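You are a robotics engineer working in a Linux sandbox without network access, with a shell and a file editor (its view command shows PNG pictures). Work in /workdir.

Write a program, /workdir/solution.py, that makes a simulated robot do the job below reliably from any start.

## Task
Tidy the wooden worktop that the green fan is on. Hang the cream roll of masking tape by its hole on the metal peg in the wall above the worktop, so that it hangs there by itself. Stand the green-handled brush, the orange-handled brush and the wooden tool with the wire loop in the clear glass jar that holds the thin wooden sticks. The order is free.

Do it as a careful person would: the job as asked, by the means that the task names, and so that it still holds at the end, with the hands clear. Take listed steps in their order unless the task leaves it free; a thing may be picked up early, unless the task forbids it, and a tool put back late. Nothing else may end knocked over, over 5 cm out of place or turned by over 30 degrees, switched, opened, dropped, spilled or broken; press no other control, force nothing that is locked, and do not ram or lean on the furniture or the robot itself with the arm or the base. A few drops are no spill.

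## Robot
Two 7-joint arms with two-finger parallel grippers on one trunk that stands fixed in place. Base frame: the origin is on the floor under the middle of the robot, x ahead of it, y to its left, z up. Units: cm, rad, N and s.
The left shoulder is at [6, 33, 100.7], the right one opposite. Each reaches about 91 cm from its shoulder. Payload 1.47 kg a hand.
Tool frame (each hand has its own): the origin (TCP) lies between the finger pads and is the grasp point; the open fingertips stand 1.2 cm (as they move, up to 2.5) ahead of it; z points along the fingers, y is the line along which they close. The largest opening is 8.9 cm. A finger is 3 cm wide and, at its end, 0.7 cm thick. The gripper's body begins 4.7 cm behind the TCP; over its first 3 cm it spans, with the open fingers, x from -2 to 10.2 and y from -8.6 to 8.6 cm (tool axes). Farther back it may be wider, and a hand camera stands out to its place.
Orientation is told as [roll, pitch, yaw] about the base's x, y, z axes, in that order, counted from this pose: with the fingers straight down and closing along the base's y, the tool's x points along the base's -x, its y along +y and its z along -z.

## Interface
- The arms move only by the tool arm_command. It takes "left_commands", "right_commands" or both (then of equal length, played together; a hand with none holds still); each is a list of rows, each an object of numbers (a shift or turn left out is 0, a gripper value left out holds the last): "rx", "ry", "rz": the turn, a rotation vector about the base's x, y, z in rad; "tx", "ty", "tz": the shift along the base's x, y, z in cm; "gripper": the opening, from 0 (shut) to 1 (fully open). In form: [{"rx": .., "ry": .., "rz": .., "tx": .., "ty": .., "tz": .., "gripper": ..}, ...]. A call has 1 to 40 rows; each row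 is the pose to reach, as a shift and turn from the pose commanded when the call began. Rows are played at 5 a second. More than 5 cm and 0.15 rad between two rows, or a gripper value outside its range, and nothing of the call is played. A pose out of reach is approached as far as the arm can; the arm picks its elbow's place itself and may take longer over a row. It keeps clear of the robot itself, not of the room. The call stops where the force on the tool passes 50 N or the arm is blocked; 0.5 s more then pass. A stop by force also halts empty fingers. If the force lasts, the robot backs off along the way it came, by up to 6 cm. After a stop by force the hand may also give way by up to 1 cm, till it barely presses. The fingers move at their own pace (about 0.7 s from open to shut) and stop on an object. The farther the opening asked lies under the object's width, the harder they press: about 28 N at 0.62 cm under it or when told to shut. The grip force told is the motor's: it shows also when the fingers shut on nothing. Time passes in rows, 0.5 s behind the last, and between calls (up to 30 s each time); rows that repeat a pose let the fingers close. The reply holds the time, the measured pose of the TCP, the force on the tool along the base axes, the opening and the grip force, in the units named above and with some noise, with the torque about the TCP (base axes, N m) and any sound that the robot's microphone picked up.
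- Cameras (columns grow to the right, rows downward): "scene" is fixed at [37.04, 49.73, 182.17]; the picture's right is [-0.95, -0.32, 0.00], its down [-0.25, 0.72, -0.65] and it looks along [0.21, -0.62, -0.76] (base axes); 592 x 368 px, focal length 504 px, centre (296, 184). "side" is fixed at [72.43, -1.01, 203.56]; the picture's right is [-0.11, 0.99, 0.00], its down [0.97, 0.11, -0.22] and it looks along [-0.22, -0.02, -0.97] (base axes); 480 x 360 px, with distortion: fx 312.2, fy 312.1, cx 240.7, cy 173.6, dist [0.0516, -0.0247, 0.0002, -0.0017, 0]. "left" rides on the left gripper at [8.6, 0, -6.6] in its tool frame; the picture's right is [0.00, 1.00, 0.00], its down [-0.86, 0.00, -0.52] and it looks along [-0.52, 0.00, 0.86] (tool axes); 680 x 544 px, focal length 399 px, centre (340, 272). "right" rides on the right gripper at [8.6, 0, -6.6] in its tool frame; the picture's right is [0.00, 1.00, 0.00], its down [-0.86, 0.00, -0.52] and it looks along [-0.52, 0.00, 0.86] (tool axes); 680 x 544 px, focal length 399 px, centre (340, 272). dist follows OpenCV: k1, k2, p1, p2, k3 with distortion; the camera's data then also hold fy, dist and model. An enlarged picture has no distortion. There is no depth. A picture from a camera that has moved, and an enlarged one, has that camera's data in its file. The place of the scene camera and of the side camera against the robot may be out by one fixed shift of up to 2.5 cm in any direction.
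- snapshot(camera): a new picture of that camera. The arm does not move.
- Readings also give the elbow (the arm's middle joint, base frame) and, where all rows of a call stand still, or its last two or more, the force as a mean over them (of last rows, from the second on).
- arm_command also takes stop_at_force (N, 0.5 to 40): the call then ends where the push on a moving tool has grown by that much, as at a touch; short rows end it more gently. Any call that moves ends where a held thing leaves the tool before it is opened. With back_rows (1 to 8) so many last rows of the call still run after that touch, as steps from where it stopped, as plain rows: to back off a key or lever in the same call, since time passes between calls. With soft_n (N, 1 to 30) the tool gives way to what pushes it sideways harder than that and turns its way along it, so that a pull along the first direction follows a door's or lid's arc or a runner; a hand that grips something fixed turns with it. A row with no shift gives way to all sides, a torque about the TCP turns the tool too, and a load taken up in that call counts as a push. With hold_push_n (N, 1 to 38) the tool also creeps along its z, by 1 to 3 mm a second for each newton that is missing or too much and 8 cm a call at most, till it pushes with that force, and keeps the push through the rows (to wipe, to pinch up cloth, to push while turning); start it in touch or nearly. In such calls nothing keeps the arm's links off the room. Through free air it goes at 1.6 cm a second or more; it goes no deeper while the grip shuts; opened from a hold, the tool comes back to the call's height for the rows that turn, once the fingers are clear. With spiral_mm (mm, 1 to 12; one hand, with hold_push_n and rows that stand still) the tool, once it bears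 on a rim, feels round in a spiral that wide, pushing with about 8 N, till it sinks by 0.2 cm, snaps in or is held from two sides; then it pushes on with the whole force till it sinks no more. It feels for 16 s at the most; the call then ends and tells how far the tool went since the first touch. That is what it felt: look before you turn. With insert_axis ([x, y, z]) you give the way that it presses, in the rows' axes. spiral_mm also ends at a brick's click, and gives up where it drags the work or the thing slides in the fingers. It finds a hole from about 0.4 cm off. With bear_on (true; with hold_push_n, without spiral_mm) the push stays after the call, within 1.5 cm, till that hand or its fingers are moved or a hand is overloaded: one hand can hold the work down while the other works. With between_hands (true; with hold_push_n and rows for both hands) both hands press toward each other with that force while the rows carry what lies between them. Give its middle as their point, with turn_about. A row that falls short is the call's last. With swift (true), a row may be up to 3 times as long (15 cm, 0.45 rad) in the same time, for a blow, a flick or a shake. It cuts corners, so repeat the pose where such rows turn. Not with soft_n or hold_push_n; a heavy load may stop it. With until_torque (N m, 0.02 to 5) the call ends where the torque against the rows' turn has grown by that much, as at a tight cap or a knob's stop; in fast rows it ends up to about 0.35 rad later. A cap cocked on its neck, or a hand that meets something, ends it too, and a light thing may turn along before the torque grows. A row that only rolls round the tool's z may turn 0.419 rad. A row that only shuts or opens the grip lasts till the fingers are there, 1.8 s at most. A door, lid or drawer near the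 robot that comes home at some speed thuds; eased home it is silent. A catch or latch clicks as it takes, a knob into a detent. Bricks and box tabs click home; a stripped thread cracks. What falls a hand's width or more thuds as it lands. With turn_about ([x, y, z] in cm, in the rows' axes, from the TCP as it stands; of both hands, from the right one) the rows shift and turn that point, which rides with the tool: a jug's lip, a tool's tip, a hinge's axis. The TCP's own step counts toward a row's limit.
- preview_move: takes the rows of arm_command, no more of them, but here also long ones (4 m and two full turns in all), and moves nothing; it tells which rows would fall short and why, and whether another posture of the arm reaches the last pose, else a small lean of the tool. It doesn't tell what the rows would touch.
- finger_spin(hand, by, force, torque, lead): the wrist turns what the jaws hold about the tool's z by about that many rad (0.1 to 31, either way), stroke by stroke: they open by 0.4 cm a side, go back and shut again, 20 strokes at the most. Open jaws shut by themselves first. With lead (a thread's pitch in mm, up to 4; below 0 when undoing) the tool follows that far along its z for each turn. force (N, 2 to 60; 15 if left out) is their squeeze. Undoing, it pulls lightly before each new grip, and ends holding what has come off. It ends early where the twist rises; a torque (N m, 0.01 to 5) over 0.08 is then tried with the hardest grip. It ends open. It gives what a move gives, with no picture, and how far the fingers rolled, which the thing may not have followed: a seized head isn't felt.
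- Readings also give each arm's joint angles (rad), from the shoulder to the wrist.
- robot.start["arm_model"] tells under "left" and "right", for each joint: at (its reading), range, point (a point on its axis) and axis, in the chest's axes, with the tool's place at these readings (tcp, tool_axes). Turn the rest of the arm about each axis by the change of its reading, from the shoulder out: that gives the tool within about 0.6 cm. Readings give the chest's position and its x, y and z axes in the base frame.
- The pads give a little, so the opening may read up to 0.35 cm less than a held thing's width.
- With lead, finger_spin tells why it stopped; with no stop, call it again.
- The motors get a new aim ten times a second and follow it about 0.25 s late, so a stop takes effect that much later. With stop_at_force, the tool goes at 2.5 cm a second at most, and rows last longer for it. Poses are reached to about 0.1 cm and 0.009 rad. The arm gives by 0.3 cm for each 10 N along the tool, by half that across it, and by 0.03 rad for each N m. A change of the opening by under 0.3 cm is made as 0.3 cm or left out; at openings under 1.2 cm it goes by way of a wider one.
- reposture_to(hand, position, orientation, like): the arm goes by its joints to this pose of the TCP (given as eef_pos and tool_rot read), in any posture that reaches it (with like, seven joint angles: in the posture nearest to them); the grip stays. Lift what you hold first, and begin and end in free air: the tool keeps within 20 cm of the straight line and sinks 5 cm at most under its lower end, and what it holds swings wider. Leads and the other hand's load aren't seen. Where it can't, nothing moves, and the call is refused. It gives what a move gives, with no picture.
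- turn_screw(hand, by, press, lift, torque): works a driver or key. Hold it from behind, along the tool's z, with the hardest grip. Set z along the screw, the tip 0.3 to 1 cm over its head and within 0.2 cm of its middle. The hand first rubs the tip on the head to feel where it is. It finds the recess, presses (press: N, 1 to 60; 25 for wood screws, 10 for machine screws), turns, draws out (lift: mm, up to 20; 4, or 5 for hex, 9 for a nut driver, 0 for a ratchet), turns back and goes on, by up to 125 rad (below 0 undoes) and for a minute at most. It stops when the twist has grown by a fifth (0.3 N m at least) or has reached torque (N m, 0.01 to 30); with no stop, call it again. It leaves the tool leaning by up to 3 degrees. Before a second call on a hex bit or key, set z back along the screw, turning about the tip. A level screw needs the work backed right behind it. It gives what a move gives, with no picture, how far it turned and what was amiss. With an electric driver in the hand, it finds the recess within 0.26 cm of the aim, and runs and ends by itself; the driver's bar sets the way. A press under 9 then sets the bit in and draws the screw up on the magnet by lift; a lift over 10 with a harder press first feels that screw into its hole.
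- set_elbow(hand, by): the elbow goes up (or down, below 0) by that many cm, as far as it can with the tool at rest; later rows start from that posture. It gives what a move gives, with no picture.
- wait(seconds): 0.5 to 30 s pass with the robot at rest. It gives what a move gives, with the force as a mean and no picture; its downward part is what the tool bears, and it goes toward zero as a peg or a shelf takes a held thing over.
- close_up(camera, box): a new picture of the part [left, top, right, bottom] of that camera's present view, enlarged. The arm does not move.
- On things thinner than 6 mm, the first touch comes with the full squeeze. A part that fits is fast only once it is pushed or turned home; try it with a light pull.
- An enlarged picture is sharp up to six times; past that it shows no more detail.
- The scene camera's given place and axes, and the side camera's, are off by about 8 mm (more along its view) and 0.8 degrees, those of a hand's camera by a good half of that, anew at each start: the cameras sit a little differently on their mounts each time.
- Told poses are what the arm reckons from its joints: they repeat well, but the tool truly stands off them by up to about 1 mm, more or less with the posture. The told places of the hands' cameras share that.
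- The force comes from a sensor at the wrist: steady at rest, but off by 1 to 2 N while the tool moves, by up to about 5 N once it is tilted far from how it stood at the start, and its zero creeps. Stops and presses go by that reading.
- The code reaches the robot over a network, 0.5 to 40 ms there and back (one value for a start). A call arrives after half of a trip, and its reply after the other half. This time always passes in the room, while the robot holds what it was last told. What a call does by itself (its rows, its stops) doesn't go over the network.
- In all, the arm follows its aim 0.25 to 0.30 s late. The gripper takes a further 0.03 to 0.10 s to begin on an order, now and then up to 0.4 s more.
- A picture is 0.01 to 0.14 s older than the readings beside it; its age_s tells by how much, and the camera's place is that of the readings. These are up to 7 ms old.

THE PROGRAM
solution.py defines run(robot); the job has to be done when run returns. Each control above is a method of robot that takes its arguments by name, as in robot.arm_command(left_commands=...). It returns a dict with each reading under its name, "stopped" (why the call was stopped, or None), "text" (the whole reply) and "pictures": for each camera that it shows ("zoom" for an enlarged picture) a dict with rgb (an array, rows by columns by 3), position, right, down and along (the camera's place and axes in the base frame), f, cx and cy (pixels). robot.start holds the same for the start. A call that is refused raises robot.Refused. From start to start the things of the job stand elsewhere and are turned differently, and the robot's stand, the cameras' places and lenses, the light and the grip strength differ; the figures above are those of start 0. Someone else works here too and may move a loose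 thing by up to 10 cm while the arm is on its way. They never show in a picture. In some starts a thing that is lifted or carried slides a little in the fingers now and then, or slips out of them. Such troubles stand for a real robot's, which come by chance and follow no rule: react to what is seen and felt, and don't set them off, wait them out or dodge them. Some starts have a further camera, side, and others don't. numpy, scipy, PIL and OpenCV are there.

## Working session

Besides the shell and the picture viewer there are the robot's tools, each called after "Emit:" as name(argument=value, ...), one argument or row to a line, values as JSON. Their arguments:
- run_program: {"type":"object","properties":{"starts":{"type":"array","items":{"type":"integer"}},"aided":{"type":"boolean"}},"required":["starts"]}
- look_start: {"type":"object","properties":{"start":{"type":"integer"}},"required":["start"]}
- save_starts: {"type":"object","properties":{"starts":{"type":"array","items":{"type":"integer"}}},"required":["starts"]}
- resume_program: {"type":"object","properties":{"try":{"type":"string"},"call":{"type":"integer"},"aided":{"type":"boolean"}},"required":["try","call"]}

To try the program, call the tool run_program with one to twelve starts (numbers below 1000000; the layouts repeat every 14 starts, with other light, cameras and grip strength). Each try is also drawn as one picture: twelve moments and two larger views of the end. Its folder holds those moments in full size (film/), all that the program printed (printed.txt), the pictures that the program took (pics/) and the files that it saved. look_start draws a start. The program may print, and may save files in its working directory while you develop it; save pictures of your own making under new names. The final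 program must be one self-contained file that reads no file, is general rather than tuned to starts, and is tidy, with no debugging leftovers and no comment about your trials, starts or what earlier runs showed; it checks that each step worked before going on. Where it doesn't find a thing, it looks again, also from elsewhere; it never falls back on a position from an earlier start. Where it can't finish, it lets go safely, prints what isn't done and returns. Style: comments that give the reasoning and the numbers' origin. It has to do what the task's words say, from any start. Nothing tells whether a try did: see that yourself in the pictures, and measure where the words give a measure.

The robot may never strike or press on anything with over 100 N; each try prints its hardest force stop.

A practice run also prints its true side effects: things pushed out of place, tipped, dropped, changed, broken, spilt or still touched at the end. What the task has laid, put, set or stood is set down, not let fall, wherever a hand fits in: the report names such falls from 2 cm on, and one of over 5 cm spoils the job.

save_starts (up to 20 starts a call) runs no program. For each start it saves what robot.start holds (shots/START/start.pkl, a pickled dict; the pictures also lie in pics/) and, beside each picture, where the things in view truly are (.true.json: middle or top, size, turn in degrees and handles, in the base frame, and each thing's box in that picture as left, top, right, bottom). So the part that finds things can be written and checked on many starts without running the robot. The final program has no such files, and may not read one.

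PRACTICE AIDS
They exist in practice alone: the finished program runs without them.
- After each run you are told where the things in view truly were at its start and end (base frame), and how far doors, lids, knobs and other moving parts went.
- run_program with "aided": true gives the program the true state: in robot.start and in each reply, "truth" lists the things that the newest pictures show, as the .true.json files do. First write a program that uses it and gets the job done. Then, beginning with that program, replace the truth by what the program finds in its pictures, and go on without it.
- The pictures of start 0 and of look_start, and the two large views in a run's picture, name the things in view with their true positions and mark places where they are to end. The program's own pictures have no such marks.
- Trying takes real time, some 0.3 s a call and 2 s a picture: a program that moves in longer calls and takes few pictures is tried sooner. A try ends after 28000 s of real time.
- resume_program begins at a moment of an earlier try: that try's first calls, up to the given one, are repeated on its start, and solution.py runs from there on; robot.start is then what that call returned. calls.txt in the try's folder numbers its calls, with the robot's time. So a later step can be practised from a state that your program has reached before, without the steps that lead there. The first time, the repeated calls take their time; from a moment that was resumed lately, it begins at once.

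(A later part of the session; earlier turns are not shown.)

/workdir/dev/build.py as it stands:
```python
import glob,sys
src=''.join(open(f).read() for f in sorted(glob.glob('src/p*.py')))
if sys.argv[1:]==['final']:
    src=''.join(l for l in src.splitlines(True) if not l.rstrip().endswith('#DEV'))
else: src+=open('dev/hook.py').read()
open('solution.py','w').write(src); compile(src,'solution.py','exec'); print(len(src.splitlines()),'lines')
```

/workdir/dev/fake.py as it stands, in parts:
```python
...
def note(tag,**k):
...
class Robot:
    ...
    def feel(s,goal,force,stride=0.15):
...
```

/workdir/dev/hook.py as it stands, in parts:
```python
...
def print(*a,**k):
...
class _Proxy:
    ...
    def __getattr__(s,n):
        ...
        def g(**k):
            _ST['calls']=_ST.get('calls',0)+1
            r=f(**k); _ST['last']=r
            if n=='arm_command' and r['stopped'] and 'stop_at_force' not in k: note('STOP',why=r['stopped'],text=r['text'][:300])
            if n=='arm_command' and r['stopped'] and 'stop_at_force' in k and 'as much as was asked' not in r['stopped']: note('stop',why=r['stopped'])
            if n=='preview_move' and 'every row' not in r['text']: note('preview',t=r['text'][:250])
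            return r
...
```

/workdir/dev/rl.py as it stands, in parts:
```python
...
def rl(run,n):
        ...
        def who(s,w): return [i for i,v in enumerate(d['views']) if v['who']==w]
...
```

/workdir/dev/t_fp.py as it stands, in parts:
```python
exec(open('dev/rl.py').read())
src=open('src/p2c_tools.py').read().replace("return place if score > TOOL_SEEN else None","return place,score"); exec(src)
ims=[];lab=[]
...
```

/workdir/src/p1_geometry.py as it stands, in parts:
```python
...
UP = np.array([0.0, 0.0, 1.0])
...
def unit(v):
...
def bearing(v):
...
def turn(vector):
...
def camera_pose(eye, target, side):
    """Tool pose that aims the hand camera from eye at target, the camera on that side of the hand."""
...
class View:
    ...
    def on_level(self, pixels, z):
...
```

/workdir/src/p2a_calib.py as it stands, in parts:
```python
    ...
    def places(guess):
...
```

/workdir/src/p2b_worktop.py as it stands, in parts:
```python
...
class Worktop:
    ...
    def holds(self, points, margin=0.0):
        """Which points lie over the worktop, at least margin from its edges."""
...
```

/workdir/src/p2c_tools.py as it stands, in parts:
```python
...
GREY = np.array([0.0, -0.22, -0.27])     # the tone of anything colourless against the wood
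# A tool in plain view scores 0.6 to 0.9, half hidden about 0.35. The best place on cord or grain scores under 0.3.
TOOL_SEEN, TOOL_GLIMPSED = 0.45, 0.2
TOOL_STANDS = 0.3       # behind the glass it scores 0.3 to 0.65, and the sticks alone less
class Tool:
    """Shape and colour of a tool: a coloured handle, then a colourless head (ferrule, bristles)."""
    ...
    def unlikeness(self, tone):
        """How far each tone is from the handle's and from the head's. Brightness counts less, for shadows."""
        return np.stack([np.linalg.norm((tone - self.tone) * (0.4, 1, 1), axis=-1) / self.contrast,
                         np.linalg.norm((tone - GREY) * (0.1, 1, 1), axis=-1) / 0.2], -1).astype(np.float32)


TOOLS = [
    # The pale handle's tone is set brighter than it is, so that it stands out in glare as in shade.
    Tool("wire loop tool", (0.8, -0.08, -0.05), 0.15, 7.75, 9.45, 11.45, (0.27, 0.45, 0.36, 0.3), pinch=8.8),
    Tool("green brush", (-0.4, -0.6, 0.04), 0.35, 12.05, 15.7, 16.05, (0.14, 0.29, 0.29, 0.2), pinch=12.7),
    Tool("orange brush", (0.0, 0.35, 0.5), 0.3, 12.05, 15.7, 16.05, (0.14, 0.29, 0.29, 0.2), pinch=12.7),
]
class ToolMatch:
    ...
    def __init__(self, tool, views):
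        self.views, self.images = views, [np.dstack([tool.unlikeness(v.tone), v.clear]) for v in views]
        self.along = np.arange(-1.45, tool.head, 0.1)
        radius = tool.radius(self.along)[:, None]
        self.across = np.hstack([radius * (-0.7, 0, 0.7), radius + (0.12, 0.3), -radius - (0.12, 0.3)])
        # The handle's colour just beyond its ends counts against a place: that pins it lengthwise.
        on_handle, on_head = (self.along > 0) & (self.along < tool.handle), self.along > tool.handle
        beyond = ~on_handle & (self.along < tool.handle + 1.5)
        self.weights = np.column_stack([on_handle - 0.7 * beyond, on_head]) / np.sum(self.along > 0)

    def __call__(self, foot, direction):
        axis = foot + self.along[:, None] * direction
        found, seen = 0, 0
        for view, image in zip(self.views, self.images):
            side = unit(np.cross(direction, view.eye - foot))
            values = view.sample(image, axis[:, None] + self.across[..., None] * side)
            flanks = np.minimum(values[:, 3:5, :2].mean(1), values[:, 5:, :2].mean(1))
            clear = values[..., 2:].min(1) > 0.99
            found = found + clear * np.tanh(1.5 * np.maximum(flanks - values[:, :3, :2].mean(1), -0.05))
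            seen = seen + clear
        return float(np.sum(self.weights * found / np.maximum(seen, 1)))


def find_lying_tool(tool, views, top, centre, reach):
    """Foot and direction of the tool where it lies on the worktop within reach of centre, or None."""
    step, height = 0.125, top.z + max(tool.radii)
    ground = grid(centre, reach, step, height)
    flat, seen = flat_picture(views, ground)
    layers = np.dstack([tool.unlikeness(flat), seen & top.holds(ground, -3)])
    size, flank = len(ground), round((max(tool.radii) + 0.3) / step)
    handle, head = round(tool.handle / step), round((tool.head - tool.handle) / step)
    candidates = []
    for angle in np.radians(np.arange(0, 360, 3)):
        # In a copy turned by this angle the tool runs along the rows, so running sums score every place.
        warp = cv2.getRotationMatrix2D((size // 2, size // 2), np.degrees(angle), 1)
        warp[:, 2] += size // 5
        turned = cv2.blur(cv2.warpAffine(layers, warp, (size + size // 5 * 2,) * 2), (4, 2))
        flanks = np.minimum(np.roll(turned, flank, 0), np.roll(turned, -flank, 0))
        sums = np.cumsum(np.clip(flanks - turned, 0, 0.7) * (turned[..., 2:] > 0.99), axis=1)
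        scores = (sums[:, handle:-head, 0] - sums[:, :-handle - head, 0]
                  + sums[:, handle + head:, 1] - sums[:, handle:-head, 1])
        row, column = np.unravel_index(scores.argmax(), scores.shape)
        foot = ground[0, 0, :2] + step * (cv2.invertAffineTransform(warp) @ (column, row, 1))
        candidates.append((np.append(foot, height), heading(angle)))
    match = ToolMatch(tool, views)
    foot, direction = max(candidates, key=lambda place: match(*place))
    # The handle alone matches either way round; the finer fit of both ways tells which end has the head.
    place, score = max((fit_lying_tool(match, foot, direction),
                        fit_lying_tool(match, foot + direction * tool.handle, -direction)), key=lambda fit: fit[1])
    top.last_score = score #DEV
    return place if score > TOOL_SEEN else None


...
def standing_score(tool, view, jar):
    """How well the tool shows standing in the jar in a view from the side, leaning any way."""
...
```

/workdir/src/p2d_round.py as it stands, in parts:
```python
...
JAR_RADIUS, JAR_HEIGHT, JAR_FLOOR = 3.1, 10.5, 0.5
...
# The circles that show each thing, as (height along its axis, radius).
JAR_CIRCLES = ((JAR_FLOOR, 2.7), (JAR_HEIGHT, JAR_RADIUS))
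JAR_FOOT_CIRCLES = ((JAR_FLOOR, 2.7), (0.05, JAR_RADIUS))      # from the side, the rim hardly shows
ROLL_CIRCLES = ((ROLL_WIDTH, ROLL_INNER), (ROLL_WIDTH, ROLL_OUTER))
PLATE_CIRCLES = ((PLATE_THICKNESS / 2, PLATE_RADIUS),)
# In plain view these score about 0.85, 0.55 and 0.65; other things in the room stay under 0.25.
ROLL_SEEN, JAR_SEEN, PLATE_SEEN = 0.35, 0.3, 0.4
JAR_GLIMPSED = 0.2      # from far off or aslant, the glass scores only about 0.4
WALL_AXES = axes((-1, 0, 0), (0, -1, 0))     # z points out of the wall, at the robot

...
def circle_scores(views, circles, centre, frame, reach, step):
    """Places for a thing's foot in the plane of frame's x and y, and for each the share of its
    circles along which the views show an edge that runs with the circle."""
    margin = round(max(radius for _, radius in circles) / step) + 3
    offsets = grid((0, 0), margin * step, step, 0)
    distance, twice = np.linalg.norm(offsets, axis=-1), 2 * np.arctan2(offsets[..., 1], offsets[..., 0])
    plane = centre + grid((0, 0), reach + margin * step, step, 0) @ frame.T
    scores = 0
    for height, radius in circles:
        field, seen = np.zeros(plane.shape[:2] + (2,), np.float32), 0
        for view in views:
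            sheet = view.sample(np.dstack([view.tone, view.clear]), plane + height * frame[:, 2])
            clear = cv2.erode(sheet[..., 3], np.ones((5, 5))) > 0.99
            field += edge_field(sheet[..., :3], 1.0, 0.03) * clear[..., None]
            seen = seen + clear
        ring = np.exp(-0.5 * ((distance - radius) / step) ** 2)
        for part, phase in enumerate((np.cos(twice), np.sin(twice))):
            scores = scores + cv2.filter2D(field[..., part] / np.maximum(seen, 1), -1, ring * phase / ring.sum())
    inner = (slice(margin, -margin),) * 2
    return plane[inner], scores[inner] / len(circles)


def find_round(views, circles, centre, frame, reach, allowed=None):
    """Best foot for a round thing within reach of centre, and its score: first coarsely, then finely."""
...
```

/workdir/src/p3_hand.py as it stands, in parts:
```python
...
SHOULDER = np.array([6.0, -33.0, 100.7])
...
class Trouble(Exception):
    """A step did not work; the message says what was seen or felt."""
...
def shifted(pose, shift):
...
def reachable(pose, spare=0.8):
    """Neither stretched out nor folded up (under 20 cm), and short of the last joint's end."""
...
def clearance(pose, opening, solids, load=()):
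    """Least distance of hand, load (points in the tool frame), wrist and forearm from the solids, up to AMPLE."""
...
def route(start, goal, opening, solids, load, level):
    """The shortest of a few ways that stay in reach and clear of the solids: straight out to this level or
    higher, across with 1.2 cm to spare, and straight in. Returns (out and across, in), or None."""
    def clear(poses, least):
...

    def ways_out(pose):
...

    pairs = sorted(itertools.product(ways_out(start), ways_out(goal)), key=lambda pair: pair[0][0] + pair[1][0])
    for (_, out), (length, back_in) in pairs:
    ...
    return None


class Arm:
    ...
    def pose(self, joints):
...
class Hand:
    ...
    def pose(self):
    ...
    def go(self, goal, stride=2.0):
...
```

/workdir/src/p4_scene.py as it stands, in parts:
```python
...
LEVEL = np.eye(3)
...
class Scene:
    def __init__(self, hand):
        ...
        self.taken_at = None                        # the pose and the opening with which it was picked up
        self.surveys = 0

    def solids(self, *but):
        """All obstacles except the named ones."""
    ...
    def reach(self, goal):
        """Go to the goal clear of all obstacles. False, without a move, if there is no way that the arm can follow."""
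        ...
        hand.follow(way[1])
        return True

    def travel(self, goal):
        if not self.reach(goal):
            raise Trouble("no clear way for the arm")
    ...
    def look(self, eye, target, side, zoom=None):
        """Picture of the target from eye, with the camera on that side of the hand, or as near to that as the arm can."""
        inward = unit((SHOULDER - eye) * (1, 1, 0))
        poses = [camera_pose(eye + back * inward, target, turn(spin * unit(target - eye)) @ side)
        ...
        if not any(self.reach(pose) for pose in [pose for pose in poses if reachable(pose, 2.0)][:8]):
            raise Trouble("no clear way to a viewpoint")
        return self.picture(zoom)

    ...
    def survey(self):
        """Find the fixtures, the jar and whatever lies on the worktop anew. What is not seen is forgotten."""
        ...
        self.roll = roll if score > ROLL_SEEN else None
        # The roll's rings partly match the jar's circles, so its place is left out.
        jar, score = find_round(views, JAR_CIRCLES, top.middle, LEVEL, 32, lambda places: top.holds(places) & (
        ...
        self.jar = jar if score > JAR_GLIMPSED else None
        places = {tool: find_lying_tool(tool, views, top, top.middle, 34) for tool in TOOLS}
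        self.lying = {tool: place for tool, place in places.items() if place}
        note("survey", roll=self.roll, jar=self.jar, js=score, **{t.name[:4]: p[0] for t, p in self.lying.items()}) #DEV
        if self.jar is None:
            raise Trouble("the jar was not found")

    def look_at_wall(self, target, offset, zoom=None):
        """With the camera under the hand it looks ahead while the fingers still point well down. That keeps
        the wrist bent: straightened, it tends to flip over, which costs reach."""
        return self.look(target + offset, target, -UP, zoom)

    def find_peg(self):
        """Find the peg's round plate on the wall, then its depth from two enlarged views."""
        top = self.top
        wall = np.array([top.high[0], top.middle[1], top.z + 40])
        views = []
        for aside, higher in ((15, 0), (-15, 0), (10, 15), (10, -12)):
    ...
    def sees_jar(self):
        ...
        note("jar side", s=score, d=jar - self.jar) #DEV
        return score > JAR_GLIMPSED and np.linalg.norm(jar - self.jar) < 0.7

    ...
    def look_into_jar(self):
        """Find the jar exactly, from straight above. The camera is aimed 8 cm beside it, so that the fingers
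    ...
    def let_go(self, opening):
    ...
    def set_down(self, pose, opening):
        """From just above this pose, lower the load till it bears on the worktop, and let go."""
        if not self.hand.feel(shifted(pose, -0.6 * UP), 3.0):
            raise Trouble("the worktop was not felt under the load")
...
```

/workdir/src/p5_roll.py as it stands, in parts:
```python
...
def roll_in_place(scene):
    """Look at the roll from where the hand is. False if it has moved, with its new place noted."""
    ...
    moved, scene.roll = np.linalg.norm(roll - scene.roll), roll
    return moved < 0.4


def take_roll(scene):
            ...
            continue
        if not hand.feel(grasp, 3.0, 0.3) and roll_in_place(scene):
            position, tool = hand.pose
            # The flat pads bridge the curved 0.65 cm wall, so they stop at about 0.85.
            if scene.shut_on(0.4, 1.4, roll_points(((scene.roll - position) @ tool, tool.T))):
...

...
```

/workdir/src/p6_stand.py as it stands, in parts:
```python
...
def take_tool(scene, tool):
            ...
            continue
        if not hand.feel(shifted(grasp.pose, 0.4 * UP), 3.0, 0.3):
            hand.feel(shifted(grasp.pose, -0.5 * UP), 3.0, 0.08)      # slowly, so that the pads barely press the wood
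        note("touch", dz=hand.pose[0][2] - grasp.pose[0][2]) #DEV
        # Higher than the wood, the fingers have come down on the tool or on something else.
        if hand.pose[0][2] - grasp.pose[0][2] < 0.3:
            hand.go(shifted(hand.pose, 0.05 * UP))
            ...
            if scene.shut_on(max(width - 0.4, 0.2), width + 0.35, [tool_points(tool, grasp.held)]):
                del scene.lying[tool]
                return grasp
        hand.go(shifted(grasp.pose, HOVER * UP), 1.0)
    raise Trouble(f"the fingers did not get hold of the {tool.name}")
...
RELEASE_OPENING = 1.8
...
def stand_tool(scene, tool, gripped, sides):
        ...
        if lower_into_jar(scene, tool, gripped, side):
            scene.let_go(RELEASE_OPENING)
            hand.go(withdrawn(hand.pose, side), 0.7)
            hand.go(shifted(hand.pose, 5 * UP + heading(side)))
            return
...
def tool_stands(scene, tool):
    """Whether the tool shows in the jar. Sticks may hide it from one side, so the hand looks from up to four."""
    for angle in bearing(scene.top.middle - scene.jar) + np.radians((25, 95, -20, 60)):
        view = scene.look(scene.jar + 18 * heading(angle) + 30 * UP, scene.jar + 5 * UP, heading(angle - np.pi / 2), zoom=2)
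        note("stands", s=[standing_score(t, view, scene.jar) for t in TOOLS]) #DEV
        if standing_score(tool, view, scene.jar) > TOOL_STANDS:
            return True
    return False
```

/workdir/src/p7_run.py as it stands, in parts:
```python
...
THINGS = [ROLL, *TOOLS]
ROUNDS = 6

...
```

```bash
cd /workdir && python - <<'EOF'
def sub(f,*pairs):
    s=open(f).read()
    for a,b in zip(pairs[::2],pairs[1::2]):
        assert s.count(a)==1,(f,a,s.count(a)); s=s.replace(a,b)
    open(f,'w').write(s)
open('dev/sub.py','w').write('''def sub(f,*pairs):
    s=open(f).read()
    for a,b in zip(pairs[::2],pairs[1::2]):
        assert s.count(a)==1,(f,a,s.count(a)); s=s.replace(a,b)
    open(f,'w').write(s)
''')
sub('src/p2c_tools.py',
'''# A tool in plain view scores 0.6 to 0.9, half hidden about 0.35. The best place on cord or grain scores under 0.3.''',
'''# A tool in plain view scores 0.65 to 0.9, half hidden about 0.35. The best place on the grain scores under 0.3.''',
'''        self.weights = np.column_stack([on_handle - 0.7 * beyond, on_head]) / np.sum(self.along > 0)

    def __call__(self, foot, direction):
''','''        self.weights = np.column_stack([(on_handle - 0.7 * beyond) / on_handle.sum(), on_head / on_head.sum()])
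        self.lengths = np.array([tool.handle, tool.head - tool.handle]) / tool.head

    def __call__(self, foot, direction):
        return float(self.shares(foot, direction) @ self.lengths)

    def shares(self, foot, direction):
        """The scores of the handle and of the head."""
''',
'''            clear = values[..., 2:].min(1) > 0.99
            found = found + clear * np.tanh(1.5 * np.maximum(flanks - values[:, :3, :2].mean(1), -0.05))
            seen = seen + clear
        return float(np.sum(self.weights * found / np.maximum(seen, 1)))
''','''            inside, clear = values[:, :3, :2].mean(1), values[..., 2:].min(1) > 0.99
            found = found + clear * np.tanh(1.5 * np.maximum(flanks - inside, -0.05))
            seen = seen + clear
        return np.sum(self.weights * found / np.maximum(seen, 1), axis=0)
''',
'''    layers = np.dstack([tool.unlikeness(flat), seen & top.holds(ground, -3)])''','''    layers = np.dstack([tool.unlikeness(flat), seen & top.holds(ground, -0.5)])''',
'''    return place if score > TOOL_SEEN else None
''','''    # The fan's pale cord passes for a handle, but has no grey head on it. An edge of the worktop may have both.
    whole = match.shares(*place).min() > TOOL_GLIMPSED and top.holds(place[0] + tool.length / 2 * place[1], 0.7)
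    return place if score > TOOL_SEEN and whole else None
''')
sub('src/p2d_round.py',
'''JAR_CIRCLES = ((JAR_FLOOR, 2.7), (JAR_HEIGHT, JAR_RADIUS))
JAR_FOOT_CIRCLES = ((JAR_FLOOR, 2.7), (0.05, JAR_RADIUS))      # from the side, the rim hardly shows
''','''JAR_FOOT_CIRCLES = ((JAR_FLOOR, 2.7), (0.05, JAR_RADIUS))      # from the side, the rim hardly shows
JAR_CIRCLES = JAR_FOOT_CIRCLES + ((JAR_HEIGHT, 2.8), (JAR_HEIGHT, JAR_RADIUS))
''',
'''# In plain view these score about 0.85, 0.55 and 0.65; other things in the room stay under 0.25.
ROLL_SEEN, JAR_SEEN, PLATE_SEEN = 0.35, 0.3, 0.4
JAR_GLIMPSED = 0.2      # from far off or aslant, the glass scores only about 0.4
''','''# In plain view these score about 0.85, 0.45 and 0.65; other things in the room stay under 0.3.
ROLL_SEEN, JAR_SEEN, PLATE_SEEN = 0.38, 0.3, 0.4
''',
'''        for part, phase in enumerate((np.cos(twice), np.sin(twice))):
            scores = scores + cv2.filter2D(field[..., part] / np.maximum(seen, 1), -1, ring * phase / ring.sum())
''','''        field /= np.maximum(seen, len(views) // 2 + 1)[..., None]      # what few views show counts less
        for part, phase in enumerate((np.cos(twice), np.sin(twice))):
            scores = scores + cv2.filter2D(field[..., part], -1, ring * phase / ring.sum())
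''')
sub('src/p3_hand.py',
'''    pairs = sorted(itertools.product(ways_out(start), ways_out(goal))''','''    if not clear([goal], 0.1):
        return None
    pairs = sorted(itertools.product(ways_out(start), ways_out(goal))''')
s=open('src/p4_scene.py').read()
a=s.index('        inward = unit((SHOULDER - eye) * (1, 1, 0))'); b=s.index('            raise Trouble("no clear way to a viewpoint")')
s=s[:a]+'''        inward, solids = unit((SHOULDER - eye) * (1, 1, 0)), self.solids()
        poses = (camera_pose(eye + back * inward + rise * UP, target, turn(spin * unit(target - eye)) @ side)
                 for back in range(0, 30, 2) for rise in (0, 5) for spin in (0, 0.4, -0.4))
        roomy = (pose for pose in poses if reachable(pose, 2.0) and clearance(pose, self.hand.opening, solids, self.load) > 2.0)
        if not any(self.reach(pose) for pose in itertools.islice(roomy, 8)):
'''+s[b:]
a=s.index("        # The roll's rings partly match"); b=s.index('    def look_at_wall')
s=s[:a]+'''        places = {tool: find_lying_tool(tool, views, top, top.middle, 34) for tool in TOOLS}
        self.lying = {tool: place for tool, place in places.items() if place}
        note("survey", roll=self.roll, rs=score, **{t.name[:4]: p[0] for t, p in self.lying.items()}) #DEV
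        # From this far the glass is faint, so the likeliest places are checked from above. The roll's
        # rings partly match the jar's circles, so its place is left out.
        ruled_out = [] if self.roll is None else [self.roll]
        for _ in range(3):
            self.jar, _ = find_round(views, JAR_CIRCLES, top.middle, LEVEL, 32, lambda places: np.all(
                [top.holds(places, 1), *(np.linalg.norm(places - spot, axis=-1) > 7 for spot in ruled_out)], axis=0))
            ruled_out.append(self.jar)
            with contextlib.suppress(Trouble):
                self.look_into_jar()
                return
        raise Trouble("the jar was not found")

'''+s[b:]
s=s.replace("return score > JAR_GLIMPSED and np.linalg.norm(jar - self.jar) < 0.7","return score > JAR_SEEN - 0.05 and np.linalg.norm(jar - self.jar) < 0.9")
s=s.replace('''        self.surveys = 0

''','''        self.let_into_jar = set()                   # tools that were let go with their foot deep in the jar
        self.surveys = 0

''')
open('src/p4_scene.py','w').write(s)
sub('src/p5_roll.py',
'return moved < 0.4','return moved < 0.7',
'''        if not hand.feel(grasp, 3.0, 0.3) and roll_in_place(scene):
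            position, tool = hand.pose
''','''        if hand.feel(grasp, 3.0, 0.3):
            hand.go(shifted(hand.pose, 0.2 * UP))
        position, tool = hand.pose
        # A touch in the last 0.8 cm was the wood; a higher one was the top of the roll.
        if position[2] < grasp[0][2] + 1.0:
''')
sub('src/p6_stand.py',
'''        if not hand.feel(shifted(grasp.pose, 0.4 * UP), 3.0, 0.3):
            hand.feel(shifted(grasp.pose, -0.5 * UP), 3.0, 0.08) ''','''        if not hand.feel(shifted(grasp.pose, 0.5 * UP), 3.0, 0.3):
            hand.feel(shifted(grasp.pose, -0.8 * UP), 3.0, 0.08) ''',
'''grasp.pose[0][2] < 0.3:''','''grasp.pose[0][2] < 0.35:''',
'''            scene.let_go(RELEASE_OPENING)
''','''            scene.let_go(RELEASE_OPENING)
            scene.let_into_jar.add(tool)
''',
'''                del scene.lying[tool]
''','''                del scene.lying[tool]
                scene.let_into_jar.discard(tool)
''',
'''    """Whether the tool shows in the jar. Sticks may hide it from one side, so the hand looks from up to four."""
    for angle in bearing(scene.top.middle - scene.jar) + np.radians((25, 95, -20, 60)):''','''    """Whether the tool is in the jar. Sticks may hide it from one side, so the hand looks from up to three."""
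    for angle in bearing(scene.top.middle - scene.jar) + np.radians((25, -20, 95)):''',
'''            return True
    return False

''' if False else '''        if standing_score(tool, view, scene.jar) > TOOL_STANDS:
            return True
    return False
''','''        if standing_score(tool, view, scene.jar) > TOOL_STANDS:
            return True
    if tool not in scene.let_into_jar:
        return False
    # Pale wood behind glass and brushes may not show at all. It went in, so it is there unless it lies outside.
    scene.survey()
    return tool not in scene.lying
''')
sub('src/p7_run.py','ROUNDS = 6','ROUNDS = 8')
sub('src/p4_scene.py','shifted(pose, -0.6 * UP), 3.0)','shifted(pose, -0.8 * UP), 3.0)')
EOF
cat > dev/t_fp2.py <<'EOF'
exec(open('dev/rl.py').read())
for n in (61,65,52):
    V,W,d=rl(13,n); sv=V.who('survey_views')
    for k in range(0,min(len(sv),30),5):
        vs=[V[i] for i in sv[k:k+5]]
        print(n,k,[(find_lying_tool(t,vs,W,W.middle,34) is not None,round(W.last_score,2)) for t in TOOLS],round(find_round(vs,ROLL_CIRCLES,W.middle,LEVEL,32,W.holds)[1],2))
EOF
(python dev/t_fp2.py > /tmp/f1.txt 2>&1 &  python dev/fake.py 0 1 7 10 12 2>&1 | grep -v "Gimbal\|self.reading" > /tmp/f2.txt; wait); cat /tmp/f1.txt /tmp/f2.txt | cut -c1-200; grep -h "tool look\|glimpse" runs/013_start{57,59,65,63}/log.txt | sed 's/.* v[0-9]* //; s/centre.*//' | tr '\n' ' '
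```

```text
61 0 [(True, np.float64(0.76)), (True, np.float64(0.71)), (True, np.float64(0.76))] 0.87
61 5 [(True, np.float64(0.76)), (True, np.float64(0.7)), (True, np.float64(0.74))] 0.87
61 10 [(False, np.float64(0.53)), (False, np.float64(0.18)), (False, np.float64(0.18))] 0.28
61 15 [(False, np.float64(0.54)), (False, np.float64(0.17)), (False, np.float64(0.19))] 0.24
61 20 [(False, np.float64(0.53)), (False, np.float64(0.18)), (False, np.float64(0.21))] 0.24
61 25 [(False, np.float64(0.56)), (False, np.float64(0.19)), (False, np.float64(0.18))] 0.25
65 0 [(True, np.float64(0.77)), (True, np.float64(0.73)), (True, np.float64(0.7))] 0.89
65 5 [(True, np.float64(0.74)), (True, np.float64(0.7)), (True, np.float64(0.7))] 0.88
65 10 [(False, np.float64(0.51)), (False, np.float64(0.28)), (False, np.float64(0.19))] 0.88
65 15 [(False, np.float64(0.52)), (False, np.float64(0.2)), (False, np.float64(0.2))] 0.88
65 20 [(False, np.float64(0.53)), (False, np.float64(0.2)), (False, np.float64(0.42))] 0.23
65 25 [(False, np.float64(0.48)), (False, np.float64(0.2)), (False, np.float64(0.2))] 0.25
52 0 [(True, np.float64(0.78)), (True, np.float64(0.77)), (True, np.float64(0.79))] 0.87
52 5 [(True, np.float64(0.73)), (True, np.float64(0.75)), (True, np.float64(0.79))] 0.86
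52 10 [(False, np.float64(0.4)), (False, np.float64(0.51)), (False, np.float64(0.21))] 0.87
52 15 [(False, np.float64(0.39)), (False, np.float64(0.21)), (False, np.float64(0.21))] 0.86
52 20 [(False, np.float64(0.44)), (False, np.float64(0.2)), (False, np.float64(0.2))] 0.86
52 25 [(False, np.float64(0.4)), (False, np.float64(0.2)), (False, np.float64(0.2))] 0.86
0 rows 1377 (275 s) compute 6 s
1 rows 1554 (311 s) compute 10 s
7 rows 1585 (317 s) compute 7 s
10 rows 1216 (243 s) compute 5 s
12 rows 1263 (253 s) compute 5 s
tool look: s=0.84  glimpse: s=0.82 aside=0.03 along=0.06 tool look: s=0.77  glimpse: s=0.73 aside=0.13 along=-0.23 tool look: s=0.81  glimpse: s=0.86 aside=0.08 along=-0.19 tool look: s=0.85  glimpse: s=0.89 aside=-0.05 along=-0.09 tool look: s=0.79  glimpse: s=0.80 aside=-0.00 along=-0.21 tool look: s=0.82  glimpse: s=0.91 aside=-0.07 along=-0.06 tool look: s=0.87  glimpse: s=0.29 aside=0.01 along=-0.33 tool look: s=0.85  glimpse: s=0.84 aside=-0.01 along=-0.05 tool look: s=0.84  glimpse: s=0.90 aside=0.03 along=-0.14 tool look: s=0.86  glimpse: s=0.88 aside=-0.03 along=-0.08 tool look: s=0.83  glimpse: s=0.82 aside=0.05 along=0.55 tool look: s=0.82  glimpse: s=0.87 aside=-0.03 along=-0.08 tool look: s=0.85  glimpse: s=0.17 aside=0.15 along=0.19 tool look: s=0.85  tool look: s=0.86  glimpse: s=0.86 aside=-0.01 along=0.01 tool look: s=0.77  glimpse: s=0.87 aside=-0.05 along=-0.29 tool look: s=0.82  glimpse: s=0.87 aside=0.14 along=-0.02 tool look: s=0.78  glimpse: s=0.83 aside=-0.06 along=0.11 tool look: s=0.57  tool look: s=0.56  tool look: s=0.53  tool look: s=0.52  tool look: s=0.53  tool look: s=0.84  glimpse: s=0.72 aside=-0.11 along=0.70 tool look: s=0.85  glimpse: s=0.76 aside=0.22 along=0.08 tool look: s=0.82  glimpse: s=0.84 aside=0.10 along=0.12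 tool look: s=0.82  glimpse: s=0.85 aside=0.03 along=-0.37 tool look: s=0.76  glimpse: s=0.87 aside=-0.03 along=0.04 tool look: s=0.82  glimpse: s=0.89 aside=0.00 along=-0.31 
```

```bash
cd /workdir && cat > dev/t_gate.py <<'EOF'
exec(open('dev/rl.py').read())
old=Tool.unlikeness
def mk(a,b):
    def un(self,tone):
        u=old(self,tone); u[...,0]=np.maximum(u[...,0],a-b*u[...,1]); return u
    return un
for name,f in (('old',old),('3-2g',mk(3,2)),('3.5-3g',mk(3.5,3))):
    Tool.unlikeness=f; pos=[];neg=[];err=[]
    for n in map(int,sys.argv[1:]):
        V,W,d=rl(13,n); sv=V.who('survey_views'); lk=V.who('look_at_tool')
        for idx in [sv[k:k+5] for k in (0,10,15) if len(sv)>=k+5]+[lk[k:k+2] for k in range(0,min(len(lk),18),2)]:
            vs=[V[i] for i in idx]; T={}
            for v in vs: T.update(v.truth)
            t=TOOLS[0]; c=W.middle if len(vs)>2 else vs[0].on_level([340,200],87)
            p=find_lying_tool(t,vs,W,c,34 if len(vs)>2 else 19)
            lies='loop' in T and T['loop']['centre'][2]<88.5
            e=np.linalg.norm((p[0]+p[1]*t.length/2-T['loop']['centre'])[:2]) if p and lies else None
            if e is not None: pos.append(W.last_score); err.append(e)
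            elif not lies: neg.append(W.last_score)
    print(name,'pos',np.round(sorted(pos),2),'err',np.round(sorted(err)[-4:],2),'neg',np.round(sorted(neg)[-6:],2))
EOF
python dev/t_gate.py 61 52 57 > /tmp/f1.txt & python dev/t_gate.py 65 63 59; wait; cat /tmp/f1.txt
```

```text
old pos [0.69 0.77 0.83 0.84 0.85 0.85 0.85 0.85 0.86 0.88] err [0.2  0.21 0.23 0.23] neg [0.39 0.51 0.52 0.53 0.56 0.57]
3-2g pos [0.69 0.77 0.85 0.85 0.85 0.85 0.85 0.86 0.88 0.89] err [0.19 0.21 0.23 0.23] neg [0.38 0.38 0.39 0.39 0.43 0.48]
3.5-3g pos [0.69 0.77 0.85 0.85 0.85 0.85 0.85 0.86 0.89 0.89] err [0.2  0.21 0.23 0.23] neg [0.37 0.38 0.38 0.39 0.39 0.42]
old pos [0.76 0.77 0.78 0.78 0.78 0.8  0.84 0.87 0.89 0.9 ] err [0.23 0.27 0.27 0.31] neg [0.39 0.4  0.52 0.53 0.54 0.57]
3-2g pos [0.76 0.79 0.79 0.79 0.8  0.81 0.85 0.91 0.91 0.91] err [0.24 0.27 0.27 0.31] neg [0.35 0.35 0.45 0.46 0.52 0.52]
3.5-3g pos [0.76 0.79 0.79 0.79 0.8  0.81 0.85 0.91 0.91 0.92] err [0.24 0.27 0.27 0.3 ] neg [0.35 0.35 0.39 0.42 0.5  0.52]
```

```bash
cd /workdir && python - <<'EOF'
exec(open('dev/sub.py').read())
s=open('src/p2c_tools.py').read()
a=s.index('        """How far each tone is from'); b=s.index('TOOLS = [')
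s=s[:a]+'''        """How far each tone is from the handle's and from the head's. Brightness counts less, for shadows.
        Nothing colourless passes for a handle, however pale: that rules out the fan's cord."""
        handle = np.linalg.norm((tone - self.tone) * (0.4, 1, 1), axis=-1) / self.contrast
        head = np.linalg.norm((tone - GREY) * (0.1, 1, 1), axis=-1) / 0.2
        return np.stack([np.maximum(handle, 3.5 - 3 * head), head], -1).astype(np.float32)


'''+s[b:]
s=s.replace("TOOL_SEEN, TOOL_GLIMPSED = 0.45, 0.2","TOOL_SEEN, TOOL_GLIMPSED = 0.48, 0.2").replace("The best place on the grain scores under 0.3.","Cord and grain score up to 0.42.")
s=s.replace("    # The fan's pale cord passes for a handle, but has no grey head on it. An edge of the worktop may have both.\n","    # A streak may pass for a handle, but has no grey head on it; only an edge of the worktop may have both.\n")
open('src/p2c_tools.py','w').write(s)
EOF
cat > dev/t_st.py <<'EOF'
exec(open('dev/rl.py').read())
for n in map(int,sys.argv[1:]):
    V,W,d=rl(13,n); sv=V.who('survey_views'); lk=V.who('look_at_tool')
    for k in (0,15):
        if len(sv)>k: print(n,'survey',[(find_lying_tool(t,[V[i] for i in sv[k:k+5]],W,W.middle,34) is not None,round(W.last_score,2)) for t in TOOLS])
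    print(n,[(i,[round(standing_score(t,V[i],d['jar']),2) for t in TOOLS]) for i in V.who('tool_stands')[:6]])
EOF
python dev/t_st.py 57 59 52 > /tmp/f1.txt & python dev/t_st.py 61 65 63; wait; cat /tmp/f1.txt
```

```text
61 survey [(True, np.float64(0.76)), (True, np.float64(0.7)), (True, np.float64(0.76))]
61 survey [(False, np.float64(0.42)), (False, np.float64(0.19)), (False, np.float64(0.19))]
61 [(33, [0.46, 0.23, 0.2]), (47, [0.2, 0.44, 0.19]), (57, [0.21, 0.47, 0.5]), (63, [0.18, 0.47, 0.52]), (64, [0.26, 0.58, 0.45]), (65, [0.24, 0.29, 0.43])]
65 survey [(True, np.float64(0.77)), (True, np.float64(0.72)), (True, np.float64(0.7))]
65 survey [(False, np.float64(0.31)), (False, np.float64(0.21)), (False, np.float64(0.2))]
65 [(35, [0.41, 0.22, 0.2]), (49, [0.28, 0.43, 0.2]), (59, [0.25, 0.48, 0.55]), (79, [0.25, 0.46, 0.54]), (80, [0.25, 0.46, 0.55]), (96, [0.26, 0.46, 0.56])]
63 survey [(True, np.float64(0.69)), (True, np.float64(0.72)), (True, np.float64(0.7))]
63 [(33, [0.42, 0.21, 0.23]), (47, [0.29, 0.46, 0.22]), (61, [0.24, 0.55, 0.49]), (68, [0.23, 0.56, 0.5]), (69, [0.53, 0.5, 0.26]), (70, [0.23, 0.55, 0.5])]
57 survey [(True, np.float64(0.81)), (True, np.float64(0.76)), (True, np.float64(0.74))]
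57 [(29, [0.49, 0.21, 0.21]), (43, [0.69, 0.38, 0.21]), (57, [0.68, 0.24, 0.55]), (59, [0.72, 0.25, 0.55]), (60, [0.69, 0.24, 0.55]), (61, [0.66, 0.16, 0.49])]
59 survey [(True, np.float64(0.85)), (True, np.float64(0.77)), (True, np.float64(0.78))]
59 [(33, [0.46, 0.24, 0.21]), (47, [0.25, 0.42, 0.21]), (61, [0.21, 0.29, 0.46]), (68, [0.2, 0.29, 0.45]), (69, [0.18, 0.11, 0.55]), (70, [0.33, 0.43, 0.52])]
52 survey [(True, np.float64(0.8)), (True, np.float64(0.78)), (True, np.float64(0.79))]
52 survey [(False, np.float64(0.2)), (False, np.float64(0.22)), (False, np.float64(0.21))]
52 [(34, [0.34, 0.21, 0.19]), (44, [0.23, 0.46, 0.19]), (54, [0.23, 0.3, 0.34]), (63, [0.26, 0.32, 0.34]), (64, [0.18, 0.21, 0.47]), (65, [0.25, 0.4, 0.53])]
```

```bash
cd /workdir && python - <<'EOF'
exec(open('dev/sub.py').read())
sub('dev/hook.py',"note('STOP',why=r['stopped'],text=r['text'][:300])","note('STOP',why=r['stopped'][:70],at=r['right_eef_pos'],w=r['right_gripper_width'])")
EOF
cat > dev/sum.sh <<'EOF'
#!/bin/bash
# brief per-start summary of the unusual events of a run
for d in runs/$1_start*; do echo "== $d $(tail -1 $d/log.txt | cut -c1-40)"; sed 's/ j=.*//' $d/log.txt | grep "PRINT\|STOP\|EXCEPTION\|truth moved \(jar\|timer\|fan\|box\)\|preview" | cut -c1-170; 
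echo "  grasps: $(grep -c ' grasp:' $d/log.txt) grips: $(grep ' grip:' $d/log.txt | sed 's/.*w=//' | tr '\n' ' ') touch: $(grep ' touch:' $d/log.txt | sed 's/.*dz=//' | tr '\n' ' ')"
echo "  ins: $(grep ' inserted:' $d/log.txt | sed 's/.*side=\([-0-9]*\).* touched=\(.\).*,\([-0-9.]*\)\] depth.*/\1\2\3/' | tr '\n' ' ') side: $(grep 'jar side' $d/log.txt | sed 's/.* s=\([0-9.]*\).*/\1/' | tr '\n' ' ') top: $(grep 'jar top' $d/log.txt | sed 's/.* s=\([0-9.]*\).*/\1/' | tr '\n' ' ') held: $(grep 'tool held' $d/log.txt | sed 's/.*start=\([-0-9.]*\) end=\([-0-9.]*\).*/\1|\2/' | tr '\n' ' ')"; done
EOF
chmod +x dev/sum.sh; python dev/build.py
```

```text
1580 lines
```

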